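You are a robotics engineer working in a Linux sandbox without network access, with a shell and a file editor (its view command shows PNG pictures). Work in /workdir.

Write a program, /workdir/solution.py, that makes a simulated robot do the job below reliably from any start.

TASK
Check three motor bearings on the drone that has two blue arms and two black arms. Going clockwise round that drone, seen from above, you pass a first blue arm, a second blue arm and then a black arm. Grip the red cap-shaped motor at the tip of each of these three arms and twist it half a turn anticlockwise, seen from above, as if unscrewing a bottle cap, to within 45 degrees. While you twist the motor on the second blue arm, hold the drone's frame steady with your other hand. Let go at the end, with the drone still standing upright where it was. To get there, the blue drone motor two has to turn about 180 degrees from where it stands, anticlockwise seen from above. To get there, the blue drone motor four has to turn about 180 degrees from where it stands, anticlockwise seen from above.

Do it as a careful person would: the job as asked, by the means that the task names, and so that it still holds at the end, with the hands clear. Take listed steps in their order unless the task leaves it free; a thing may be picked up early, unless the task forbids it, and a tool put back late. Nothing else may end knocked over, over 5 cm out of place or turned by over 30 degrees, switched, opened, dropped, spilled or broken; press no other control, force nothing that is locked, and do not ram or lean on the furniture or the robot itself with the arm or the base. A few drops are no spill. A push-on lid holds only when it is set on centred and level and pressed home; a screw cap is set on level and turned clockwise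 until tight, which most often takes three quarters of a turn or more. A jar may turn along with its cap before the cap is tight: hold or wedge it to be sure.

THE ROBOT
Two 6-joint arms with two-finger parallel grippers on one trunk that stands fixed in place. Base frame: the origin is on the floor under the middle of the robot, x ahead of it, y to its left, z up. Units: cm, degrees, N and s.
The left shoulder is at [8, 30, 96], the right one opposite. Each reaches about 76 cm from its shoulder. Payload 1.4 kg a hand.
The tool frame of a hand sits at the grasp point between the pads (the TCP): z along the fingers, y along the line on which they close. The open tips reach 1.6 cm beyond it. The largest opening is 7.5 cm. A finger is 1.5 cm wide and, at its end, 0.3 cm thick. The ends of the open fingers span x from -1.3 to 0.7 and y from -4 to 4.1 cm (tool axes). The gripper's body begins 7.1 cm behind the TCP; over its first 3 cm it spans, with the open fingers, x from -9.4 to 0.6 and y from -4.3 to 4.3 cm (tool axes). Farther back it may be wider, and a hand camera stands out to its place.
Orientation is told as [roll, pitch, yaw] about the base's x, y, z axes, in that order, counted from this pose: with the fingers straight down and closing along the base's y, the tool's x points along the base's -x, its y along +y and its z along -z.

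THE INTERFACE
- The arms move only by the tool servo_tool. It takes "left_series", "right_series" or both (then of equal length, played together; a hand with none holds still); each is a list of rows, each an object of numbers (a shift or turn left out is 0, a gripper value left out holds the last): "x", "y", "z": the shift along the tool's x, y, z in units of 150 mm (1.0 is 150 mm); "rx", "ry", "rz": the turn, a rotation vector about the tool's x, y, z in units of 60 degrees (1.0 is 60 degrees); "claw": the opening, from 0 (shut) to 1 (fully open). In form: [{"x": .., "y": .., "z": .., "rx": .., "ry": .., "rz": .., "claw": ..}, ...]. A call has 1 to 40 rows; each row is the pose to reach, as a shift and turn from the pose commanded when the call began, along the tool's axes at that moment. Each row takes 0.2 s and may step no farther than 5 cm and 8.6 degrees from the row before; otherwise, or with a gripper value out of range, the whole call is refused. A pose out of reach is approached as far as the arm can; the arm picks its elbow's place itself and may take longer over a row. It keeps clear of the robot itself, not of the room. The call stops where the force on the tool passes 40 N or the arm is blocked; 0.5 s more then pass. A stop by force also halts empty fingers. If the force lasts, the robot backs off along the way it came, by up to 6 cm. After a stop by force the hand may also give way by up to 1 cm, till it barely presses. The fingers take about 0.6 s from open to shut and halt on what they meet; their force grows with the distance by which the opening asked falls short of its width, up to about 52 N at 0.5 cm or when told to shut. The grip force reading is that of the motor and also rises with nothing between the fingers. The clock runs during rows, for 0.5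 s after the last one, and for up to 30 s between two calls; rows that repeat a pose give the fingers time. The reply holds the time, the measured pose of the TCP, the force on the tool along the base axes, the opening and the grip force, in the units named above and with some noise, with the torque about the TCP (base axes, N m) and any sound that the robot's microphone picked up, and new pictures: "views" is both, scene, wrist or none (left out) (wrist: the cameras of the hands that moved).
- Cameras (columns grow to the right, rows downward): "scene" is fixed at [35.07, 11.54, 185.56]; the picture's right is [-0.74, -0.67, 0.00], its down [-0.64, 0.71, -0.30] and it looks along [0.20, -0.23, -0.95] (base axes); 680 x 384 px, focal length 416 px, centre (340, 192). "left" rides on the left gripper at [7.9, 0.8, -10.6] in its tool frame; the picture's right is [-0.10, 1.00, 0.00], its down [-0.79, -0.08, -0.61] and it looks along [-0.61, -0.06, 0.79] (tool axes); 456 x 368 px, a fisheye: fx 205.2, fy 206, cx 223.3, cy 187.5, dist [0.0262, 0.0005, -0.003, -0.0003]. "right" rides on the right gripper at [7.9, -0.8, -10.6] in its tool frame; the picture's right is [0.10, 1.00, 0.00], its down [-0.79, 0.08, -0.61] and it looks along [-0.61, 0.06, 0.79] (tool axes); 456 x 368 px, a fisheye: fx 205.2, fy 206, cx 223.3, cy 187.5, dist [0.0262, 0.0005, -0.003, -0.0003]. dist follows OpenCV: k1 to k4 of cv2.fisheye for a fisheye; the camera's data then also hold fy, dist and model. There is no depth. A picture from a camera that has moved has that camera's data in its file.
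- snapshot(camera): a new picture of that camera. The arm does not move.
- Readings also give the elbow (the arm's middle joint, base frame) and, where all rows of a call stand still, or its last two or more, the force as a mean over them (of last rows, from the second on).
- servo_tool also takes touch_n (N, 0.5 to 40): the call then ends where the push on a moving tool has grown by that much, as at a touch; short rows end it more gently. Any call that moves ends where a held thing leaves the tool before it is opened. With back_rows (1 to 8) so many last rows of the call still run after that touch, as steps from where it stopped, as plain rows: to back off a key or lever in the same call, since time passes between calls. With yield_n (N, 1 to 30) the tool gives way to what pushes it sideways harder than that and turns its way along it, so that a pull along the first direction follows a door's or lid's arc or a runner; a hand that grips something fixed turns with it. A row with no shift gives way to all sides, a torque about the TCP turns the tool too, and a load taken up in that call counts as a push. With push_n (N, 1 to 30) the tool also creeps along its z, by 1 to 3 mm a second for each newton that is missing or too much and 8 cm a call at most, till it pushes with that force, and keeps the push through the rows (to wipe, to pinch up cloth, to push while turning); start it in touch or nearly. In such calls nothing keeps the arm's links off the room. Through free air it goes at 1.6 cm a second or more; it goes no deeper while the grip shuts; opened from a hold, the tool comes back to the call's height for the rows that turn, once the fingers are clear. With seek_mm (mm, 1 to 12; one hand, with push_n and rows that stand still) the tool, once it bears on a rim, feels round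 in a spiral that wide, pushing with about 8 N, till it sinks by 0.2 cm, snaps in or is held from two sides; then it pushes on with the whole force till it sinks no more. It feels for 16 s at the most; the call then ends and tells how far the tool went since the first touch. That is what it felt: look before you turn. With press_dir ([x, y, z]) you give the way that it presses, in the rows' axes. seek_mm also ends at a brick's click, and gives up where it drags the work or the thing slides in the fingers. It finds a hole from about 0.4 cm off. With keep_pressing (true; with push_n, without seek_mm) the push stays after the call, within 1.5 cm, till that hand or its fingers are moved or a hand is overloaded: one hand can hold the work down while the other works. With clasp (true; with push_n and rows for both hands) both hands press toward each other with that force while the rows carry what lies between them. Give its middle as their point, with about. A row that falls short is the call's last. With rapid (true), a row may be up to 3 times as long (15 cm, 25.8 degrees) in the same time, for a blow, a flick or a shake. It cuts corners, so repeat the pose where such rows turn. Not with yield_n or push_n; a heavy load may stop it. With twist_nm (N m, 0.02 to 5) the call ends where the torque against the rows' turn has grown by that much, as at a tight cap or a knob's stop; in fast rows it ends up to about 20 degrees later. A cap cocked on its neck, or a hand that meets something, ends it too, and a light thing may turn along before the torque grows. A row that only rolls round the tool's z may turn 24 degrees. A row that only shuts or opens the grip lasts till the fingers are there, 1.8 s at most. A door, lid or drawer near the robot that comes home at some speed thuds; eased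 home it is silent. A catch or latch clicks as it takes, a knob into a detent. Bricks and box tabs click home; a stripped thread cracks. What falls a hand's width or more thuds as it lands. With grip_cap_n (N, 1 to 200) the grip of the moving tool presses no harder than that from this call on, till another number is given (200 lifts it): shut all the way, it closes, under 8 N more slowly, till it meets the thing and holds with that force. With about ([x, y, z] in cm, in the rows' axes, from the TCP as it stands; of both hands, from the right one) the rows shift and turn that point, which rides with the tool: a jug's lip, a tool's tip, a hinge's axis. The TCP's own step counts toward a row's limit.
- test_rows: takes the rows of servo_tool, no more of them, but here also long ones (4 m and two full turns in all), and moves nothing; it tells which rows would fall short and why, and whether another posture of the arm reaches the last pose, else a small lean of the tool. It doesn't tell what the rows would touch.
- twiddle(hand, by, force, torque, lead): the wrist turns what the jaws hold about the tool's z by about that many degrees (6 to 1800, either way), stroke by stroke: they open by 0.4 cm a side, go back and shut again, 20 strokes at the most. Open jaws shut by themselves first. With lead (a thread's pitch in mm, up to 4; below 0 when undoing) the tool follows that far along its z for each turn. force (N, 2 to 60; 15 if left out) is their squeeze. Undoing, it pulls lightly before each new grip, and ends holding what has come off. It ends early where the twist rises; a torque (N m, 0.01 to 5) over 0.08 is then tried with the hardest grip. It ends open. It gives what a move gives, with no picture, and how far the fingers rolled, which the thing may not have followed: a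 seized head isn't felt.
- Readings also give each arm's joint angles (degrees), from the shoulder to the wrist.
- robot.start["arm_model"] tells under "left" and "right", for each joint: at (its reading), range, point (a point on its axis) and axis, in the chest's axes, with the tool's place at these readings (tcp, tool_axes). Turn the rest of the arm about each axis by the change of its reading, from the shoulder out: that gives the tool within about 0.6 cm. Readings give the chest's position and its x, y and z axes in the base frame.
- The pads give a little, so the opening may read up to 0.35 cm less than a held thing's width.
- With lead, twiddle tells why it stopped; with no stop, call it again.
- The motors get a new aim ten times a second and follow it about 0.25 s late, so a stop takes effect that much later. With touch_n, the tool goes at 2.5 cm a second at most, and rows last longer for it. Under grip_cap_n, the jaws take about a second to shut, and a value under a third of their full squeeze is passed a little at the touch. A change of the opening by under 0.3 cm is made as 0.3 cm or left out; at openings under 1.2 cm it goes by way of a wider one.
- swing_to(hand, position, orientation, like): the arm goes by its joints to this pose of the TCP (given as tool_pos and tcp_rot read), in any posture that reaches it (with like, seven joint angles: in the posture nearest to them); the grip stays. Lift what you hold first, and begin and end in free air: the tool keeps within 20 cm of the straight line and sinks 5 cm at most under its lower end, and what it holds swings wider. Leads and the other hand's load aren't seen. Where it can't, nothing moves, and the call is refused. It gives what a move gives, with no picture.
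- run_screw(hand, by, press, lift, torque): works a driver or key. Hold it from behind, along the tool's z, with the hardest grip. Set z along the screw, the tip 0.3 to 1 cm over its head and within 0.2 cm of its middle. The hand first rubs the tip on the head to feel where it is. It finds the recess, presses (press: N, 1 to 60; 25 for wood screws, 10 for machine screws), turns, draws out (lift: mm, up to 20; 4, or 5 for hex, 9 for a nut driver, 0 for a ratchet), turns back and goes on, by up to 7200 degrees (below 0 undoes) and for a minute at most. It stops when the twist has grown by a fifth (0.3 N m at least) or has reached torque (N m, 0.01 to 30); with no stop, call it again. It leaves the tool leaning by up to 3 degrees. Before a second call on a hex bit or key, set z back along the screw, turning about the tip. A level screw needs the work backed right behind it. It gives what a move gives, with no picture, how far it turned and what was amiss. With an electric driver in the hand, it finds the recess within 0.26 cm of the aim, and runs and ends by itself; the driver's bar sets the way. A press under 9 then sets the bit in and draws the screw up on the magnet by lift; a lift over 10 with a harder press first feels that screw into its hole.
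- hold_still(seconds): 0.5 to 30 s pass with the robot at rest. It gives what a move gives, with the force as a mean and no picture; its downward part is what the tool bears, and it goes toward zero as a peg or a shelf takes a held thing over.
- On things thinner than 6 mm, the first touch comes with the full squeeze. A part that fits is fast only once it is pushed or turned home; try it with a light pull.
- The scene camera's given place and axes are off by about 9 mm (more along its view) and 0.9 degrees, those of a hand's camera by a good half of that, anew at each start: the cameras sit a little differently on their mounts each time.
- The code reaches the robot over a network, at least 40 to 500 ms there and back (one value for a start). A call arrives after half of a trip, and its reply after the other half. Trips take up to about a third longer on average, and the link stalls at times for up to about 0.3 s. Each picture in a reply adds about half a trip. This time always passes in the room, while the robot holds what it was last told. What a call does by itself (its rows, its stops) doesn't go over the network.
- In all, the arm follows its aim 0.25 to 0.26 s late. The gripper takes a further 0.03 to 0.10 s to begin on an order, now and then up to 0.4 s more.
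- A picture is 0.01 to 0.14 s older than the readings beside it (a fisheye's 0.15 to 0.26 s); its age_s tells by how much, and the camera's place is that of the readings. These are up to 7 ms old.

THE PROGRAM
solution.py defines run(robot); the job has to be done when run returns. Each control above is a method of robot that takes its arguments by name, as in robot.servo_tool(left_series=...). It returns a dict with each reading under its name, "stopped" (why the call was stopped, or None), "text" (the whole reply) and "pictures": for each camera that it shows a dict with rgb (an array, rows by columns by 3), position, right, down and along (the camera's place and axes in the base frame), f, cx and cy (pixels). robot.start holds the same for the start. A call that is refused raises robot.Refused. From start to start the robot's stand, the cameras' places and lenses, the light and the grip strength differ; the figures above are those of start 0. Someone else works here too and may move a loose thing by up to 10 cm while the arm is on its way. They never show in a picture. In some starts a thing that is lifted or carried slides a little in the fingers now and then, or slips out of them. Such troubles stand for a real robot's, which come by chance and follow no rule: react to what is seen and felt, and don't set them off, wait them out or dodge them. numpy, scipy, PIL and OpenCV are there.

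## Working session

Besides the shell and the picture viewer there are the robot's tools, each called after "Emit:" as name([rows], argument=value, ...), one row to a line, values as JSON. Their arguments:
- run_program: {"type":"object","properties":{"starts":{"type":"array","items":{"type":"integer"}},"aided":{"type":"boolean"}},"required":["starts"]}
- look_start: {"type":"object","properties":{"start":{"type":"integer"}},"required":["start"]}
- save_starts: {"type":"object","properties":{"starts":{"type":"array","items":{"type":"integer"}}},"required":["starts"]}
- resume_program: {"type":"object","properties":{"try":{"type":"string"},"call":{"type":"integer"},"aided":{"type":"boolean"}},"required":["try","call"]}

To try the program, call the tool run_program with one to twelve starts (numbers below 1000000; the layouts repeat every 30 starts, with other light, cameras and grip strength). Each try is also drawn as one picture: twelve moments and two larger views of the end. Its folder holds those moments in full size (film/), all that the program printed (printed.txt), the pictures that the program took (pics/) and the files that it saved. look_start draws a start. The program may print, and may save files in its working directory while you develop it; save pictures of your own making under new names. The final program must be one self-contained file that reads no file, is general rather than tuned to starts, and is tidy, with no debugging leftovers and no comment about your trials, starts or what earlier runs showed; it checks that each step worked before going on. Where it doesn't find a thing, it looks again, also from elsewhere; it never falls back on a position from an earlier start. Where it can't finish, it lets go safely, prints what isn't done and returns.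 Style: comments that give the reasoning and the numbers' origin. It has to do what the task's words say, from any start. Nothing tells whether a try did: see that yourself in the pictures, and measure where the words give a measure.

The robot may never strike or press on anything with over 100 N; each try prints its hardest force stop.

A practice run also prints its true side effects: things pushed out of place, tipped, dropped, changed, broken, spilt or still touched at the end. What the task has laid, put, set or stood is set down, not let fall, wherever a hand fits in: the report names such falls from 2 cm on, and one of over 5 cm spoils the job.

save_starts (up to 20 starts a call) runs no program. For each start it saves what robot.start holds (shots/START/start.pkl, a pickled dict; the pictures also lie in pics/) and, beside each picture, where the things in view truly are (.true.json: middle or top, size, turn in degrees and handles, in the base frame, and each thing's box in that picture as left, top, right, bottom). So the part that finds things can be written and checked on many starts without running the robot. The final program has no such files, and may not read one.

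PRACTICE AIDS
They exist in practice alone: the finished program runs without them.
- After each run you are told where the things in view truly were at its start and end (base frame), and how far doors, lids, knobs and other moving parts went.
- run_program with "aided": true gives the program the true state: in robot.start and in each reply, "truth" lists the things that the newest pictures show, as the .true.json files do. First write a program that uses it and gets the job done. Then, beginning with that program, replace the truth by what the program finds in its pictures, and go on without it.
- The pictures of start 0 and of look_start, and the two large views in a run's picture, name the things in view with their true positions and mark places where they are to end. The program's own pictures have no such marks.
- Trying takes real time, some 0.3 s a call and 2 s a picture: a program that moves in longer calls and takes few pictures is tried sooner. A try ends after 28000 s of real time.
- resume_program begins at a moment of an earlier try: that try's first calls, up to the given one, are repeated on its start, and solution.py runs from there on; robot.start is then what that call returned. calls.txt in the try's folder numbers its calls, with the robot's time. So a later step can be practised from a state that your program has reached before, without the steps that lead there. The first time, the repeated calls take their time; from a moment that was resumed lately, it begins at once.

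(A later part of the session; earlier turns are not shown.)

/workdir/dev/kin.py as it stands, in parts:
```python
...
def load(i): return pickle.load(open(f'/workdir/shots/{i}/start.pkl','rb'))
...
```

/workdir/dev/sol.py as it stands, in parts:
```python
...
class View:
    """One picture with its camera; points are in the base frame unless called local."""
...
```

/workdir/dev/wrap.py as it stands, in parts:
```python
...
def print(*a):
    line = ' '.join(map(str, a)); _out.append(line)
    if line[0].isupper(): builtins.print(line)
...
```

Emit:
run_program(starts=[4,7,12,13,16,22,31,38], aided=true)

```text
start 4: the program ran to its end; ended at 266 s after 155 calls; force stops 0; side effects: none; picture: runs/011_start4/film.png
truly, at the start (base frame, cm): blue-armed drone middle [69.4, -2.8, 88.0], turned -90.0 degrees; blue drone motor one middle [46.7, -10.1, 90.8], turned to -0.0 degrees (shut 0.0, open 360.0); blue drone motor two middle [61.0, 16.2, 88.2], turned to 0.0 degrees (shut 0.0, open 360.0); blue drone motor four middle [77.7, -21.4, 92.7], turned to -0.0 degrees (shut 0.0, open 360.0); long usb cable middle [59.8, 33.1, 77.9]; two-pin plug middle [60.0, -32.7, 76.7], turned -86.0 degrees; adapter cord middle [60.0, -24.4, 76.6]; small battery red lead middle [61.5, 31.4, 76.4]; small battery black lead middle [61.9, 31.3, 76.5]; short usb cable middle [62.8, 32.3, 77.5]; long cable small plug middle [55.0, 48.9, 76.3], turned 0.0 degrees; slim battery middle [61.6, 17.9, 77.7], turned 168.0 degrees; short cable small plug middle [59.0, 45.9, 76.3], turned 0.0 degrees; green-label battery middle [64.8, 25.2, 77.5], turned 168.0 degrees; grey battery plug middle [58.3, -12.6, 76.4], turned -177.0 degrees; small battery plug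 middle [65.5, 32.8, 76.4], turned -96.0 degrees
truly, at the end (base frame, cm): blue-armed drone middle [69.7, -3.1, 88.0], turned -92.0 degrees; blue drone motor one middle [46.8, -9.7, 90.8], turned to 183.5 degrees (shut 0.0, open 360.0); blue drone motor two middle [61.9, 16.2, 88.2], turned to 185.8 degrees (shut 0.0, open 360.0); blue drone motor four middle [77.4, -21.9, 92.7], turned to 171.5 degrees (shut 0.0, open 360.0); long usb cable middle [59.8, 33.1, 77.9]; skid drone motor three middle [70.9, -28.2, 90.1], turned to 0.0 degrees (shut 0.0, open 360.0); short usb cable middle [62.8, 32.3, 77.5]; small battery red lead middle [61.5, 31.4, 76.4]; small battery black lead middle [61.9, 31.3, 76.5]; silver-nut propeller middle [69.4, 10.5, 92.2], turned -90.0 degrees; green-label battery middle [64.8, 25.2, 77.5], turned 168.0 degrees; slim battery middle [61.6, 17.9, 77.7], turned 168.0 degrees; black drone motor one middle [69.4, 10.5, 90.0], turned to -0.0 degrees (shut 0.0, open 360.0); big battery middle [64.5, 20.6, 77.8], turned 162.0 degrees; two-pin plug middle [60.0, -32.7, 76.7], turned -86.0 degrees; small battery plug middle [65.5, 32.8, 76.4], turned -96.0 degrees
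truly, parts that move: blue drone motor one turns from 0 (shut) to 360 (open) degrees: -0 at the start, -0 to 183.5 on the way, 183.5 at the end; blue drone motor two turns from 0 (shut) to 360 (open) degrees: 0 at the start, -0.9 to 185.8 on the way, 185.8 at the end; blue drone motor four turns from 0 (shut) to 360 (open) degrees: -0 at the start, -0.9 to 171.5 on the way, 171.5 at the end; skid drone motor three turns from 0 (shut) to 360 (open) degrees: 0 at the start, 0 to 0 on the way, 0 at the end; black drone motor one turns from 0 (shut) to 360 (open) degrees: -0 at the start, -0 to -0 on the way, -0 at the end; skid drone motor one turns from 0 (shut) to 360 (open) degrees: 0 at the start, 0 to 0 on the way, 0 at the end; black drone motor two turns from 0 (shut) to 360 (open) degrees: -0 at the start, -0 to -0 on the way, -0 at the end
Motor on the first blue arm: turned by 180 degrees.
Motor on the second blue arm: turned by 180 degrees.
Motor on the black arm: turned by 180 degrees.

start 7: the program ran to its end; ended at 261 s after 149 calls; force stops 0; side effects: none; picture: runs/011_start7/film.png
truly, at the start (base frame, cm): blue-armed drone middle [64.4, -2.8, 88.0], turned -90.0 degrees; blue drone motor one middle [41.7, -10.1, 90.8], turned to -0.0 degrees (shut 0.0, open 360.0); blue drone motor two middle [56.0, 16.2, 88.2], turned to 0.0 degrees (shut 0.0, open 360.0); blue drone motor four middle [72.7, -21.4, 92.7], turned to -0.0 degrees (shut 0.0, open 360.0); long usb cable middle [54.8, 33.1, 77.9]; two-pin plug middle [55.0, -32.7, 76.7], turned -86.0 degrees; adapter cord middle [55.0, -24.4, 76.6]; small battery red lead middle [56.5, 31.4, 76.4]; small battery black lead middle [56.9, 31.3, 76.5]; short usb cable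 middle [57.8, 32.3, 77.5]; green-label battery middle [59.8, 25.2, 77.5], turned 168.0 degrees; slim battery middle [56.6, 17.9, 77.7], turned 168.0 degrees; small battery plug middle [60.5, 32.8, 76.4], turned -96.0 degrees; big battery middle [59.5, 20.6, 77.8], turned 162.0 degrees; short cable small plug middle [54.0, 45.9, 76.3], turned 0.0 degrees; small battery middle [61.7, 28.7, 77.0], turned 174.0 degrees
truly, at the end (base frame, cm): blue-armed drone middle [64.4, -3.3, 88.0], turned -88.0 degrees; blue drone motor one middle [42.1, -11.5, 90.8], turned to 181.9 degrees (shut 0.0, open 360.0); blue drone motor two middle [55.4, 15.3, 88.2], turned to 172.5 degrees (shut 0.0, open 360.0); blue drone motor four middle [73.4, -21.6, 92.7], turned to 166.9 degrees (shut 0.0, open 360.0); skid drone motor three middle [65.9, -28.2, 90.1], turned to 0.0 degrees (shut 0.0, open 360.0); long usb cable middle [54.8, 33.1, 77.9]; silver-nut propeller middle [64.5, 10.4, 92.2], turned -90.0 degrees; two-pin plug middle [55.0, -32.7, 76.7], turned -86.0 degrees; black drone motor one middle [64.5, 10.4, 90.0], turned to 0.0 degrees (shut 0.0, open 360.0); adapter cord middle [55.0, -24.4, 76.6]; short usb cable middle [57.8, 32.3, 77.5]; small battery red lead middle [56.5, 31.4, 76.4]; small battery black lead middle [56.9, 31.3, 76.5]; green-label battery middle [59.8, 25.2, 77.5], turned 168.0 degrees; slim battery middle [56.6, 17.9, 77.7], turned 168.0 degrees; big battery middle [59.5, 20.6, 77.8], turned 162.0 degrees
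truly, parts that move: blue drone motor one turns from 0 (shut) to 360 (open) degrees: -0 at the start, -0 to 181.9 on the way, 181.9 at the end; blue drone motor two turns from 0 (shut) to 360 (open) degrees: 0 at the start, -1.2 to 172.5 on the way, 172.5 at the end; blue drone motor four turns from 0 (shut) to 360 (open) degrees: -0 at the start, -1.5 to 166.9 on the way, 166.9 at the end; skid drone motor three turns from 0 (shut) to 360 (open) degrees: 0 at the start, 0 to 0 on the way, 0 at the end; printer power key slides from 0 (shut) to 2 (open) mm: -0 at the start, -0 to -0 on the way, -0 at the end; black drone motor one turns from 0 (shut) to 360 (open) degrees: -0 at the start, -0 to -0 on the way, 0 at the end; skid drone motor one turns from 0 (shut) to 360 (open) degrees: 0 at the start, 0 to 0 on the way, 0 at the end; black drone motor two turns from 0 (shut) to 360 (open) degrees: -0 at the start, -0 to -0 on the way, 0 at the end
Motor on the first blue arm: turned by 180 degrees.
Motor on the second blue arm: turned by 180 degrees.
Motor on the black arm: turned by 179 degrees.

start 12: the program ran to its end; ended at 268 s after 153 calls; force stops 0; side effects: none; picture: runs/011_start12/film.png
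truly, at the start (base frame, cm): blue-armed drone middle [69.4, -2.8, 88.0], turned -90.0 degrees; blue drone motor one middle [46.7, -10.1, 90.8], turned to -0.0 degrees (shut 0.0, open 360.0); blue drone motor two middle [61.0, 16.2, 88.2], turned to 0.0 degrees (shut 0.0, open 360.0); blue drone motor four middle [77.7, -21.4, 92.7], turned to -0.0 degrees (shut 0.0, open 360.0); long usb cable middle [59.8, 33.1, 77.9]; two-pin plug middle [60.0, -32.7, 76.7], turned -86.0 degrees; adapter cord middle [60.0, -24.4, 76.6]; small battery red lead middle [61.5, 31.4, 76.4]; small battery black lead middle [61.9, 31.3, 76.5]; short usb cable middle [62.8, 32.3, 77.5]; slim battery middle [61.6, 17.9, 77.7], turned 168.0 degrees; long cable small plug middle [55.0, 48.9, 76.3], turned 0.0 degrees; green-label battery middle [64.8, 25.2, 77.5], turned 168.0 degrees; short cable small plug middle [59.0, 45.9, 76.3], turned 0.0 degrees; grey battery plug middle [58.3, -12.6, 76.4], turned -177.0 degrees; big battery middle [64.5, 20.6, 77.8], turned 162.0 degrees
truly, at the end (base frame, cm): blue-armed drone middle [69.6, -2.8, 88.0], turned -90.0 degrees; blue drone motor one middle [46.9, -10.3, 90.8], turned to 182.9 degrees (shut 0.0, open 360.0); blue drone motor two middle [61.1, 16.1, 88.2], turned to 178.9 degrees (shut 0.0, open 360.0); blue drone motor four middle [78.0, -21.4, 92.7], turned to 172.3 degrees (shut 0.0, open 360.0); skid drone motor three middle [70.9, -28.2, 90.1], turned to 0.0 degrees (shut 0.0, open 360.0); two-pin plug middle [60.0, -32.7, 76.7], turned -86.0 degrees; adapter cord middle [60.0, -24.4, 76.6]; long usb cable middle [59.8, 33.1, 77.9]; silver-nut propeller middle [69.4, 10.5, 92.2], turned -90.0 degrees; short usb cable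 middle [62.8, 32.3, 77.5]; small battery red lead middle [61.5, 31.4, 76.4]; small battery black lead middle [61.9, 31.3, 76.5]; black drone motor one middle [69.4, 10.5, 90.0], turned to -0.0 degrees (shut 0.0, open 360.0); mains adapter middle [68.4, -28.2, 77.5], turned 136.0 degrees; grey battery plug middle [58.3, -12.6, 76.4], turned -177.0 degrees; slim battery middle [61.6, 17.9, 77.7], turned 168.0 degrees
truly, parts that move: blue drone motor one turns from 0 (shut) to 360 (open) degrees: -0 at the start, -0 to 182.9 on the way, 182.9 at the end; blue drone motor two turns from 0 (shut) to 360 (open) degrees: 0 at the start, -0.8 to 178.9 on the way, 178.9 at the end; blue drone motor four turns from 0 (shut) to 360 (open) degrees: -0 at the start, -0.6 to 172.3 on the way, 172.3 at the end; skid drone motor three turns from 0 (shut) to 360 (open) degrees: 0 at the start, 0 to 0 on the way, 0 at the end; printer power key slides from 0 (shut) to 2 (open) mm: -0 at the start, -0 to -0 on the way, -0 at the end; black drone motor one turns from 0 (shut) to 360 (open) degrees: -0 at the start, -0 to -0 on the way, -0 at the end; skid drone motor one turns from 0 (shut) to 360 (open) degrees: 0 at the start, 0 to 0 on the way, 0 at the end; black drone motor two turns from 0 (shut) to 360 (open) degrees: -0 at the start, -0 to -0 on the way, -0 at the end
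Motor on the first blue arm: turned by 179 degrees.
Motor on the second blue arm: turned by 180 degrees.
Motor on the black arm: turned by 180 degrees.

start 13: the program ran to its end; ended at 271 s after 169 calls; force stops 0; side effects: none; picture: runs/011_start13/film.png
truly, at the start (base frame, cm): blue-armed drone middle [64.4, 2.2, 88.0], turned -90.0 degrees; blue drone motor one middle [41.7, -5.1, 90.8], turned to -0.0 degrees (shut 0.0, open 360.0); blue drone motor two middle [56.0, 21.2, 88.2], turned to 0.0 degrees (shut 0.0, open 360.0); blue drone motor four middle [72.7, -16.4, 92.7], turned to -0.0 degrees (shut 0.0, open 360.0); two-pin plug middle [55.0, -27.7, 76.7], turned -86.0 degrees; long usb cable middle [54.8, 38.1, 77.9]; slim battery middle [56.6, 22.9, 77.7], turned 168.0 degrees; small battery red lead middle [56.5, 36.4, 76.4]; small battery black lead middle [56.9, 36.3, 76.5]; adapter cord middle [55.0, -19.4, 76.6]; short usb cable middle [57.8, 37.3, 77.5]; big battery middle [59.5, 25.6, 77.8], turned 162.0 degrees; green-label battery middle [59.8, 30.2, 77.5], turned 168.0 degrees; blue battery middle [57.0, 19.4, 77.3], turned 176.0 degrees; small battery middle [61.7, 33.7, 77.0], turned 174.0 degrees; small battery plug middle [60.5, 37.8, 76.4], turned -96.0 degrees
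truly, at the end (base frame, cm): blue-armed drone middle [64.7, 2.3, 88.0], turned -88.0 degrees; blue drone motor one middle [42.3, -5.9, 90.8], turned to 185.1 degrees (shut 0.0, open 360.0); blue drone motor two middle [55.7, 20.9, 88.2], turned to 179.5 degrees (shut 0.0, open 360.0); blue drone motor four middle [73.7, -16.0, 92.7], turned to 172.8 degrees (shut 0.0, open 360.0); skid drone motor three middle [65.9, -23.2, 90.1], turned to 0.0 degrees (shut 0.0, open 360.0); silver-nut propeller middle [64.5, 15.4, 92.2], turned -90.0 degrees; black drone motor one middle [64.5, 15.4, 90.0], turned to -0.0 degrees (shut 0.0, open 360.0); two-pin plug middle [55.0, -27.7, 76.7], turned -86.0 degrees; long usb cable middle [54.8, 38.1, 77.9]; slim battery middle [56.6, 22.9, 77.7], turned 168.0 degrees; adapter cord middle [55.0, -19.4, 76.6]; big battery middle [59.5, 25.6, 77.8], turned 162.0 degrees; short usb cable middle [57.8, 37.3, 77.5]; green-label battery middle [59.8, 30.2, 77.5], turned 168.0 degrees; small battery red lead middle [56.5, 36.4, 76.4]; small battery black lead middle [56.9, 36.3, 76.5]
truly, parts that move: blue drone motor one turns from 0 (shut) to 360 (open) degrees: -0 at the start, -0 to 185.1 on the way, 185.1 at the end; blue drone motor two turns from 0 (shut) to 360 (open) degrees: 0 at the start, -0.4 to 179.5 on the way, 179.5 at the end; blue drone motor four turns from 0 (shut) to 360 (open) degrees: -0 at the start, -1.6 to 172.8 on the way, 172.8 at the end; skid drone motor three turns from 0 (shut) to 360 (open) degrees: 0 at the start, 0 to 0 on the way, 0 at the end; printer power key slides from 0 (shut) to 2 (open) mm: -0 at the start, -0 to -0 on the way, -0 at the end; black drone motor one turns from 0 (shut) to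 360 (open) degrees: -0 at the start, -0 to -0 on the way, -0 at the end; printer preheat key slides from 0 (shut) to 2 (open) mm: -0 at the start, -0 to -0 on the way, -0 at the end; skid drone motor one turns from 0 (shut) to 360 (open) degrees: 0 at the start, 0 to 0 on the way, 0 at the end
Looking again, as the right arm cannot reach [ 74.5 -16.2  95.1].
Motor on the first blue arm: turned by 180 degrees.
Motor on the second blue arm: turned by 180 degrees.
Motor on the black arm: turned by 179 degrees.

start 16: the program ran to its end; ended at 254 s after 157 calls; force stops 0; side effects: none; picture: runs/011_start16/film.png
truly, at the start (base frame, cm): blue-armed drone middle [69.4, -2.8, 88.0], turned -90.0 degrees; blue drone motor one middle [46.7, -10.1, 90.8], turned to -0.0 degrees (shut 0.0, open 360.0); blue drone motor two middle [61.0, 16.2, 88.2], turned to 0.0 degrees (shut 0.0, open 360.0); blue drone motor four middle [77.7, -21.4, 92.7], turned to -0.0 degrees (shut 0.0, open 360.0); long usb cable middle [59.8, 33.1, 77.9]; two-pin plug middle [60.0, -32.7, 76.7], turned -86.0 degrees; adapter cord middle [60.0, -24.4, 76.6]; small battery red lead middle [61.5, 31.4, 76.4]; small battery black lead middle [61.9, 31.3, 76.5]; short usb cable middle [62.8, 32.3, 77.5]; slim battery middle [61.6, 17.9, 77.7], turned 168.0 degrees; long cable small plug middle [55.0, 48.9, 76.3], turned 0.0 degrees; green-label battery middle [64.8, 25.2, 77.5], turned 168.0 degrees; short cable small plug middle [59.0, 45.9, 76.3], turned 0.0 degrees; grey battery plug middle [58.3, -12.6, 76.4], turned -177.0 degrees; big battery middle [64.5, 20.6, 77.8], turned 162.0 degrees
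truly, at the end (base frame, cm): blue-armed drone middle [69.8, -3.1, 88.0], turned -91.0 degrees; blue drone motor one middle [47.0, -9.9, 90.8], turned to 183.7 degrees (shut 0.0, open 360.0); blue drone motor two middle [61.9, 16.1, 88.2], turned to 182.4 degrees (shut 0.0, open 360.0); blue drone motor four middle [77.6, -21.9, 92.7], turned to 168.7 degrees (shut 0.0, open 360.0); skid drone motor three middle [70.9, -28.2, 90.1], turned to 0.0 degrees (shut 0.0, open 360.0); long usb cable middle [59.8, 33.1, 77.9]; short usb cable middle [62.8, 32.3, 77.5]; silver-nut propeller middle [69.4, 10.4, 92.2], turned -90.0 degrees; two-pin plug middle [60.0, -32.7, 76.7], turned -86.0 degrees; black drone motor one middle [69.4, 10.4, 90.0], turned to -0.3 degrees (shut 0.0, open 360.0); green-label battery middle [64.8, 25.2, 77.5], turned 168.0 degrees; slim battery middle [61.6, 17.9, 77.7], turned 168.0 degrees; adapter cord middle [60.0, -24.4, 76.6]; big battery middle [64.5, 20.6, 77.8], turned 162.0 degrees; small battery plug middle [65.5, 32.8, 76.4], turned -96.0 degrees; small battery middle [66.7, 28.7, 77.0], turned 174.0 degrees
truly, parts that move: blue drone motor one turns from 0 (shut) to 360 (open) degrees: -0 at the start, -0 to 183.7 on the way, 183.7 at the end; blue drone motor two turns from 0 (shut) to 360 (open) degrees: 0 at the start, -1.9 to 182.4 on the way, 182.4 at the end; blue drone motor four turns from 0 (shut) to 360 (open) degrees: -0 at the start, -2.2 to 168.7 on the way, 168.7 at the end; skid drone motor three turns from 0 (shut) to 360 (open) degrees: 0 at the start, 0 to 0 on the way, 0 at the end; black drone motor one turns from 0 (shut) to 360 (open) degrees: -0 at the start, -0.3 to -0 on the way, -0.3 at the end; skid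 drone motor one turns from 0 (shut) to 360 (open) degrees: 0 at the start, 0 to 0 on the way, 0 at the end; black drone motor two turns from 0 (shut) to 360 (open) degrees: -0 at the start, -0 to -0 on the way, 0 at the end
Motor on the first blue arm: turned by 180 degrees.
Motor on the second blue arm: turned by 180 degrees.
Motor on the black arm: turned by 180 degrees.

start 22: the program ran to its end; ended at 281 s after 149 calls; force stops 0; side effects: none; picture: runs/011_start22/film.png
truly, at the start (base frame, cm): blue-armed drone middle [64.4, -2.8, 88.0], turned -90.0 degrees; blue drone motor one middle [41.7, -10.1, 90.8], turned to -0.0 degrees (shut 0.0, open 360.0); blue drone motor two middle [56.0, 16.2, 88.2], turned to 0.0 degrees (shut 0.0, open 360.0); blue drone motor four middle [72.7, -21.4, 92.7], turned to -0.0 degrees (shut 0.0, open 360.0); long usb cable middle [54.8, 33.1, 77.9]; two-pin plug middle [55.0, -32.7, 76.7], turned -86.0 degrees; adapter cord middle [55.0, -24.4, 76.6]; small battery red lead middle [56.5, 31.4, 76.4]; small battery black lead middle [56.9, 31.3, 76.5]; short usb cable middle [57.8, 32.3, 77.5]; slim battery middle [56.6, 17.9, 77.7], turned 168.0 degrees; green-label battery middle [59.8, 25.2, 77.5], turned 168.0 degrees; big battery middle [59.5, 20.6, 77.8], turned 162.0 degrees; small battery plug middle [60.5, 32.8, 76.4], turned -96.0 degrees; small battery middle [61.7, 28.7, 77.0], turned 174.0 degrees; short cable small plug middle [54.0, 45.9, 76.3], turned 0.0 degrees
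truly, at the end (base frame, cm): blue-armed drone middle [64.7, -2.8, 88.0], turned -89.0 degrees; blue drone motor one middle [42.2, -10.6, 90.8], turned to 181.0 degrees (shut 0.0, open 360.0); blue drone motor two middle [55.9, 16.0, 88.2], turned to 177.2 degrees (shut 0.0, open 360.0); blue drone motor four middle [73.4, -21.2, 92.7], turned to 166.5 degrees (shut 0.0, open 360.0); skid drone motor three middle [65.9, -28.2, 90.1], turned to 0.0 degrees (shut 0.0, open 360.0); two-pin plug middle [55.0, -32.7, 76.7], turned -86.0 degrees; long usb cable middle [54.8, 33.1, 77.9]; silver-nut propeller middle [64.4, 10.4, 92.2], turned -90.0 degrees; adapter cord middle [55.0, -24.4, 76.6]; black drone motor one middle [64.4, 10.4, 90.0], turned to -0.0 degrees (shut 0.0, open 360.0); short usb cable middle [57.8, 32.3, 77.5]; small battery red lead middle [56.5, 31.4, 76.4]; small battery black lead middle [56.9, 31.3, 76.5]; green-label battery middle [59.8, 25.2, 77.5], turned 168.0 degrees; mains adapter middle [63.4, -28.2, 77.5], turned 136.0 degrees; slim battery middle [56.6, 17.9, 77.7], turned 168.0 degrees
truly, parts that move: blue drone motor one turns from 0 (shut) to 360 (open) degrees: -0 at the start, -0 to 181 on the way, 181 at the end; blue drone motor two turns from 0 (shut) to 360 (open) degrees: 0 at the start, -1.5 to 177.2 on the way, 177.2 at the end; blue drone motor four turns from 0 (shut) to 360 (open) degrees: -0 at the start, -0 to 166.5 on the way, 166.5 at the end; skid drone motor three turns from 0 (shut) to 360 (open) degrees: 0 at the start, 0 to 0 on the way, 0 at the end; printer power key slides from 0 (shut) to 2 (open) mm: -0 at the start, -0 to -0 on the way, -0 at the end; black drone motor one turns from 0 (shut) to 360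 (open) degrees: -0 at the start, -0 to -0 on the way, -0 at the end; skid drone motor one turns from 0 (shut) to 360 (open) degrees: 0 at the start, 0 to 0 on the way, 0 at the end; black drone motor two turns from 0 (shut) to 360 (open) degrees: -0 at the start, -0 to -0 on the way, -0 at the end
Motor on the first blue arm: turned by 179 degrees.
Motor on the second blue arm: turned by 180 degrees.
Motor on the black arm: turned by 179 degrees.

start 31: the program ran to its end; ended at 276 s after 151 calls; force stops 0; side effects: none; picture: runs/011_start31/film.png
truly, at the start (base frame, cm): blue-armed drone middle [64.4, 2.2, 88.0], turned -90.0 degrees; blue drone motor one middle [41.7, -5.1, 90.8], turned to -0.0 degrees (shut 0.0, open 360.0); blue drone motor two middle [56.0, 21.2, 88.2], turned to 0.0 degrees (shut 0.0, open 360.0); blue drone motor four middle [72.7, -16.4, 92.7], turned to -0.0 degrees (shut 0.0, open 360.0); two-pin plug middle [55.0, -27.7, 76.7], turned -86.0 degrees; long usb cable middle [54.8, 38.1, 77.9]; slim battery middle [56.6, 22.9, 77.7], turned 168.0 degrees; adapter cord middle [55.0, -19.4, 76.6]; small battery black lead middle [56.9, 36.3, 76.5]; short usb cable middle [57.8, 37.3, 77.5]; big battery middle [59.5, 25.6, 77.8], turned 162.0 degrees; green-label battery middle [59.8, 30.2, 77.5], turned 168.0 degrees; blue battery middle [57.0, 19.4, 77.3], turned 176.0 degrees; small battery middle [61.7, 33.7, 77.0], turned 174.0 degrees; small battery plug middle [60.5, 37.8, 76.4], turned -96.0 degrees; mains adapter middle [63.4, -23.2, 77.5], turned 136.0 degrees
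truly, at the end (base frame, cm): blue-armed drone middle [64.1, 2.2, 88.0], turned -88.0 degrees; blue drone motor one middle [41.7, -6.0, 90.8], turned to 180.9 degrees (shut 0.0, open 360.0); blue drone motor two middle [55.0, 20.8, 88.2], turned to 168.8 degrees (shut 0.0, open 360.0); blue drone motor four middle [73.1, -16.1, 92.7], turned to 169.6 degrees (shut 0.0, open 360.0); skid drone motor three middle [65.9, -23.2, 90.1], turned to 0.0 degrees (shut 0.0, open 360.0); silver-nut propeller middle [64.4, 15.4, 92.2], turned -90.0 degrees; black drone motor one middle [64.4, 15.4, 90.0], turned to -0.0 degrees (shut 0.0, open 360.0); two-pin plug middle [55.0, -27.7, 76.7], turned -86.0 degrees; long usb cable middle [54.8, 38.1, 77.9]; adapter cord middle [55.0, -19.4, 76.6]; slim battery middle [56.6, 22.9, 77.7], turned 168.0 degrees; big battery middle [59.5, 25.6, 77.8], turned 162.0 degrees; short usb cable middle [57.8, 37.3, 77.5]; green-label battery middle [59.8, 30.2, 77.5], turned 168.0 degrees; small battery red lead middle [56.5, 36.4, 76.4]; small battery black lead middle [56.9, 36.3, 76.5]
truly, parts that move: blue drone motor one turns from 0 (shut) to 360 (open) degrees: -0 at the start, -0 to 180.9 on the way, 180.9 at the end; blue drone motor two turns from 0 (shut) to 360 (open) degrees: 0 at the start, -0.8 to 168.8 on the way, 168.8 at the end; blue drone motor four turns from 0 (shut) to 360 (open) degrees: -0 at the start, -0.3 to 169.6 on the way, 169.6 at the end; skid drone motor three turns from 0 (shut) to 360 (open) degrees: 0 at the start, 0 to 0 on the way, 0 at the end; printer power key slides from 0 (shut) to 2 (open) mm: -0 at the start, -0 to -0 on the way, -0 at the end; black drone motor one turns from 0 (shut) to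 360 (open) degrees: -0 at the start, -0 to -0 on the way, -0 at the end; printer preheat key slides from 0 (shut) to 2 (open) mm: -0 at the start, -0 to -0 on the way, -0 at the end; skid drone motor one turns from 0 (shut) to 360 (open) degrees: 0 at the start, 0 to 0 on the way, 0 at the end
Motor on the first blue arm: turned by 179 degrees.
Motor on the second blue arm: turned by 178 degrees.
Motor on the black arm: turned by 178 degrees.

start 38: the program ran to its end; ended at 260 s after 153 calls; force stops 0; side effects: none; picture: runs/011_start38/film.png
truly, at the start (base frame, cm): blue-armed drone middle [69.4, -2.8, 88.0], turned -90.0 degrees; blue drone motor one middle [46.7, -10.1, 90.8], turned to -0.0 degrees (shut 0.0, open 360.0); blue drone motor two middle [61.0, 16.2, 88.2], turned to 0.0 degrees (shut 0.0, open 360.0); blue drone motor four middle [77.7, -21.4, 92.7], turned to -0.0 degrees (shut 0.0, open 360.0); long usb cable middle [59.8, 33.1, 77.9]; two-pin plug middle [60.0, -32.7, 76.7], turned -86.0 degrees; adapter cord middle [60.0, -24.4, 76.6]; small battery red lead middle [61.5, 31.4, 76.4]; small battery black lead middle [61.9, 31.3, 76.5]; short usb cable middle [62.8, 32.3, 77.5]; slim battery middle [61.6, 17.9, 77.7], turned 168.0 degrees; long cable small plug middle [55.0, 48.9, 76.3], turned 0.0 degrees; green-label battery middle [64.8, 25.2, 77.5], turned 168.0 degrees; grey battery plug middle [58.3, -12.6, 76.4], turned -177.0 degrees; big battery middle [64.5, 20.6, 77.8], turned 162.0 degrees; small battery plug middle [65.5, 32.8, 76.4], turned -96.0 degrees
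truly, at the end (base frame, cm): blue-armed drone middle [69.5, -2.8, 88.0], turned -92.0 degrees; blue drone motor one middle [46.6, -9.4, 90.8], turned to 179.7 degrees (shut 0.0, open 360.0); blue drone motor two middle [61.7, 16.4, 88.2], turned to 178.3 degrees (shut 0.0, open 360.0); blue drone motor four middle [77.2, -21.6, 92.7], turned to 175.0 degrees (shut 0.0, open 360.0); skid drone motor three middle [70.9, -28.2, 90.1], turned to 0.0 degrees (shut 0.0, open 360.0); long usb cable middle [59.8, 33.1, 77.9]; two-pin plug middle [60.0, -32.7, 76.7], turned -86.0 degrees; adapter cord middle [60.0, -24.4, 76.6]; short usb cable middle [62.8, 32.3, 77.5]; silver-nut propeller middle [69.4, 10.5, 92.2], turned -90.0 degrees; small battery red lead middle [61.5, 31.4, 76.4]; small battery black lead middle [61.9, 31.3, 76.5]; black drone motor one middle [69.4, 10.5, 90.0], turned to -0.0 degrees (shut 0.0, open 360.0); slim battery middle [61.6, 17.9, 77.7], turned 168.0 degrees; green-label battery middle [64.8, 25.2, 77.5], turned 168.0 degrees; big battery middle [64.5, 20.6, 77.8], turned 162.0 degrees
truly, parts that move: blue drone motor one turns from 0 (shut) to 360 (open) degrees: -0 at the start, -0 to 179.7 on the way, 179.7 at the end; blue drone motor two turns from 0 (shut) to 360 (open) degrees: 0 at the start, -1.1 to 178.3 on the way, 178.3 at the end; blue drone motor four turns from 0 (shut) to 360 (open) degrees: -0 at the start, -0.7 to 175 on the way, 175 at the end; skid drone motor three turns from 0 (shut) to 360 (open) degrees: 0 at the start, 0 to 0 on the way, 0 at the end; printer power key slides from 0 (shut) to 2 (open) mm: -0 at the start, -0 to -0 on the way, -0 at the end; black drone motor one turns from 0 (shut) to 360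 (open) degrees: -0 at the start, -0 to -0 on the way, -0 at the end; skid drone motor one turns from 0 (shut) to 360 (open) degrees: 0 at the start, 0 to 0 on the way, 0 at the end; black drone motor two turns from 0 (shut) to 360 (open) degrees: -0 at the start, -0 to -0 on the way, -0 at the end
Motor on the first blue arm: turned by 180 degrees.
Motor on the second blue arm: turned by 180 degrees.
Motor on the black arm: turned by 180 degrees.
```

```bash
cd /workdir/dev; cat > an4.py <<'E'
import pickle,sys,glob,re,numpy as np
np.set_printoptions(precision=2,suppress=True,linewidth=200)
for run in sys.argv[1:]:
    log=pickle.load(open(run+'/log.pkl','rb')); txt=open(run+'/debug.txt').read()
    last={};ev=[];F=0;tilt=0
    for i,(n,k,r) in enumerate(log):
        for s in ('left','right'):
            if s+'_contact_force' in r: F=max(F,np.linalg.norm(r[s+'_contact_force']))
        for t in r.get('truth') or []:
            if t['name']=='blue-armed drone': tilt=max(tilt,t['tilt'])
            if t['name'] in('black drone motor one','skid drone motor three'):
                now=(t['centre'],abs(t['now']))
                if t['name'] in last and now!=last[t['name']]: ev.append((i,t['name'][:5],now))
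                last[t['name']]=now
    g=np.array([[float(x) for x in re.findall(r'-?[\d.]+(?:e-?\d+)?',l)] for l in txt.split('\n') if l.startswith(' gripped')])
    it=np.array([[float(x) for x in re.findall(r'-?[\d.]+(?:e-?\d+)?',l.split('in tool')[1])] for l in txt.split('\n') if 'in tool' in l])
    near=it[(np.abs(it[:,2])<1)&(np.abs(it[:,0])<3)]
    print(run[-11:],'lean',[l.split()[-1] for l in txt.split('\n') if l.startswith(' plan')],'hold',[l.split()[1] for l in txt.split('\n') if 'holding' in l],'w',g[:,0].min(),g[:,0].max(),'up',g[:,1].min(),g[:,1].max(),'elbow',g[:,6].min(),'dip',near[:,0].min(),'lat',np.abs(near[:,1]).max(),'F %.0f'%F,'tilt',tilt,ev[:5])
E
python3 an4.py ../runs/011_start* ../runs/009_start[12568]
```

```text
011_start12 lean ['82', '70', '70'] hold ['1.42'] w 2.64 2.78 up -0.19 0.19 elbow 43.1 dip -1.03 lat 0.47 F 12 tilt 0 []
011_start13 lean ['70', '70', '70', '70'] hold ['1.5'] w 2.72 2.8 up -0.22 0.27 elbow 30.3 dip -1.46 lat 0.53 F 17 tilt 0 [(65, 'black', ([64.4, 15.4, 90.0], 0.0)), (156, 'black', ([64.5, 15.4, 90.0], 0.0))]
011_start16 lean ['85', '70', '70'] hold ['1.5'] w 2.67 2.78 up -0.3 0.37 elbow 39.7 dip -0.75 lat 0.39 F 15 tilt 0 [(131, 'black', ([69.4, 10.5, 90.0], 0.3)), (138, 'black', ([69.4, 10.4, 90.0], 0.3))]
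011_start22 lean ['70', '70', '70'] hold ['1.49'] w 2.73 2.79 up -0.32 0.27 elbow 53.5 dip -0.68 lat 0.32 F 13 tilt 0 [(130, 'black', ([64.4, 10.4, 90.0], 0.0))]
011_start31 lean ['70', '70', '70'] hold ['1.4'] w 2.65 2.81 up -0.16 0.27 elbow 37.6 dip -0.58 lat 0.49 F 16 tilt 0 [(56, 'black', ([64.4, 15.4, 90.0], 0.0))]
011_start38 lean ['85', '70', '70'] hold ['1.44'] w 2.66 2.76 up -0.29 0.24 elbow 47.7 dip -1.52 lat 0.33 F 11 tilt 0 []
/011_start4 lean ['85', '70', '70'] hold ['1.45'] w 2.62 2.79 up -0.22 0.22 elbow 40.8 dip -0.99 lat 0.25 F 15 tilt 0 []
/011_start7 lean ['70', '70', '70'] hold ['1.45'] w 2.62 2.75 up -0.49 0.18 elbow 50.5 dip -0.66 lat 0.41 F 11 tilt 0 [(50, 'black', ([64.4, 10.4, 90.0], 0.0)), (71, 'black', ([64.5, 10.4, 90.0], 0.0))]
/009_start1 lean ['70', '70', '70'] hold ['1.42'] w 2.68 2.8 up -0.2 0.26 elbow 37.1 dip -0.64 lat 0.41 F 12 tilt 0 [(62, 'black', ([64.4, 15.4, 90.0], 0.0))]
/009_start2 lean ['70', '70', '70', '70'] hold ['1.54'] w 2.62 2.82 up -0.36 0.34 elbow 57.6 dip -0.9 lat 0.39 F 10 tilt 0 []
/009_start5 lean ['70', '70', '70'] hold ['1.43'] w 2.64 2.77 up -0.35 0.51 elbow 41.5 dip -1.02 lat 0.58 F 17 tilt 0 []
/009_start6 lean ['70', '70', '70'] hold ['1.48'] w 2.68 2.75 up -0.45 0.25 elbow 61.7 dip -0.7 lat 0.29 F 11 tilt 0 []
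/009_start8 lean ['85', '70', '70'] hold ['1.43'] w 2.65 2.73 up -0.35 0.3 elbow 42.3 dip -2.01 lat 0.64 F 13 tilt 0 [(128, 'black', ([69.4, 10.4, 90.0], 0.0))]
```

```bash
cd /workdir/dev; grep -n -B9 -A5 'TRUE 13[0-8]' ../runs/011_start16/debug.txt | sed 's/   */ /g' | cut -c1-130 | head -24; python3 - <<'E'
import pickle,numpy as np
log=pickle.load(open('../runs/011_start16/log.pkl','rb'))
for i in range(120,134):
    n,k,r=log[i]
    print(i,n,k.get('camera') or [(a,len(b)) for a,b in k.items() if 'series' in a],r.get('t'),r.get('left_tool_pos'),r.get('left_gripper_width'),[t['now'] for t in r.get('truth',[]) if t['name']=='black drone motor one'])
E
for r in 009_start8 011_start38 011_start13; do grep -B3 -A2 -E 'in tool \[ ?-(1\.[3-9]|2\.)[0-9]* +-?0\.[0-9]* +-?0\.' ../runs/$r/debug.txt | sed 's/   */ /g' | cut -c1-130; echo; done
```

```text
92- gripped 2.76 [0.28 0.17 0.39] [ 16.2 32.7 113.1 -38.1 96.1 7.5]
93- TRUE 126 ([69.7, -3.1, 88.0], -91.0, 0) [183.7, 45.8, 168.7]
94- turned 45.2 2.76 [-4.7, 4.1, 0.6]
95- TRUE 127 ([69.7, -3.1, 88.0], -91.0, 0) [183.7, 45.9, 168.7]
96- sight black [61.45 15.59 90.19] [ 0.97 0.32 -0.24] in tool [-0.74 0.14 0.28]
97- sight black [61.39 15.64 90.69] [ 0.38 -0.07 0.18] in tool [-0.67 -0. 0.65]
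98- sight black [61.34 15.59 90.48] [-0.05 -0.05 -0.21] in tool [ 0.37 -0.09 0.16]
99- sight black [61.23 15.42 90.51] [-0.1 -0.16 0.03] in tool [-0.3 -0.14 0.05]
100- sight black [61.2 15.3 90.52] [-0.03 -0.12 0.01] in tool [-0.33 -0.13 0.05]
101: TRUE 137 ([69.7, -3.1, 88.0], -91.0, 0) [183.7, 45.7, 168.7]
102- gripped 2.74 [0.17 0.07 0.04] [ 15.4 32.9 112. -37.2 93.6 7.7]
103: TRUE 138 ([69.7, -3.1, 88.0], -91.0, 0) [183.7, 91.4, 168.7]
104- turned 89.9 2.76 [-5.9, 3.9, -0.3]
105- TRUE 139 ([69.7, -3.1, 88.0], -91.0, 0) [183.7, 91.5, 168.7]
106- sight black [61.6 15.57 90.17] [ 0.4 0.27 -0.35] in tool [-0.33 -0.11 0.22]
107- sight black [61.52 15.69 90.66] [0.16 0.42 0.16] in tool [-0.75 0.39 0.23]
108- sight black [61.57 15.66 90.64] [ 0.05 -0.03 -0.02] in tool [-0.25 -0.02 0.23]
120 snapshot left None None None [-0.0]
121 servo_tool [('left_series', 17)] 197.4 [60.65, 14.97, 90.05] 5.38 [-0.0]
122 snapshot left None None None [-0.0]
123 servo_tool [('left_series', 2)] 198.6 [60.7, 15.32, 90.04] 5.38 [-0.0]
124 snapshot left None None None [-0.0]
125 servo_tool [('left_series', 2)] 201.6 [60.6, 15.38, 89.84] 2.76 [-0.0]
126 servo_tool [('left_series', 17)] 205.6 [61.24, 15.26, 89.49] 2.76 [-0.0]
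127 servo_tool [('left_series', 2)] 206.8 [61.14, 15.11, 89.63] 5.15 [-0.0]
128 snapshot left None None None [-0.0]
129 servo_tool [('left_series', 17)] 211.0 [60.56, 15.73, 90.26] 5.15 [-0.0]
130 snapshot left None None None [-0.0]
131 servo_tool [('left_series', 2)] 212.2 [61.32, 15.72, 90.87] 5.15 [-0.3]
132 snapshot left None None None [-0.3]
133 servo_tool [('left_series', 2)] 213.4 [61.11, 15.56, 90.23] 5.15 [-0.3]
 plan -22.14029899409786 7.859701005902139 85
 sight first blue [ 78.17 -20.87 94.63] [-0.29 0.37 0.23] in tool [0.43 0.36 0.77]
 sight first blue [ 77.7 -20.81 94.56] [-0.47 0.05 -0.07] in tool [ 0.24 -0.11 -0.31]
 sight first blue [ 77.66 -20.9 94.91] [-0.04 -0.09 0.35] in tool [-2.01 -0.15 0.13]
 sight first blue [ 77.69 -20.86 94.69] [ 0.04 0.04 -0.22] in tool [0.23 0. 0.22]
 sight first blue [ 77.67 -20.94 94.55] [-0.02 -0.08 -0.14] in tool [ 0.16 -0.07 0.17]

 plan -22.770404846976305 7.229595153023695 85
 sight first blue [ 77.94 -21.01 94.55] [-0.32 0.24 0.19] in tool [0.68 0.17 0.81]
 sight first blue [ 77.34 -20.73 94.34] [-0.6 0.28 -0.21] in tool [ 0.04 0.08 -0.47]
 sight first blue [ 77.19 -20.8 94.36] [-0.16 -0.07 0.03] in tool [-1.52 -0.1 -0.05]
 sight first blue [ 77.64 -20.9 94.72] [ 0.46 -0.11 0.36] in tool [-0.19 -0.1 0.67]
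 TRUE 18 ([69.4, -2.8, 88.0], -90.0, 0) [-0.0, -0.0, -0.7]

 TRUE 59 ([64.6, 2.1, 88.0], -87.0, 0) [-0.0, -0.0, 141.9]
 turned 150.0 2.72 [4.9, 0.8, -1.5]
 sight first blue [ 73.91 -16.37 95.02] [-0.69 -0.11 0.38] in tool [-0.29 0.02 -0.06]
 sight first blue [ 74.72 -16.23 95.34] [ 0. -0.04 0.76] in tool [-1.46 -0.11 0.16]
Looking again, as the right arm cannot reach [ 74.5 -16.2 95.1].
 drone Drone(hub=array([66.52, 1.74, 89.16]), yaw=np.float64(2.2869004073494636))
```

```bash
cd /workdir/dev; python3 - <<'E'
import pickle,numpy as np,cv2,json
from sol import *
log=pickle.load(open('../runs/011_start16/log.pkl','rb'))
print([t for t in log[132][2]['truth'] if 'propeller' in t['name']])
out=[]
for i in (118,120,128,132):
    if log[i][0]!='snapshot': i+=1
    v=View(log[i][2]['pictures']['left'])
    im=(255*(v.rgb[::-1,::-1]/255)**0.6).astype('uint8')[90:290,110:350]
    out.append(cv2.resize(im,None,fx=3.2,fy=3.2,interpolation=cv2.INTER_CUBIC))
cv2.imwrite('/tmp/a.png',np.vstack([np.hstack(out[:2]),np.hstack(out[2:])])[...,::-1])
E
```

```text
[{'name': 'silver-nut propeller', 'centre': [69.4, 10.5, 92.2], 'size': [17.6, 13.7, 1.8], 'yaw': -90.0, 'tilt': 0, 'foot_top_z': [91.3, 93.1]}]
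```

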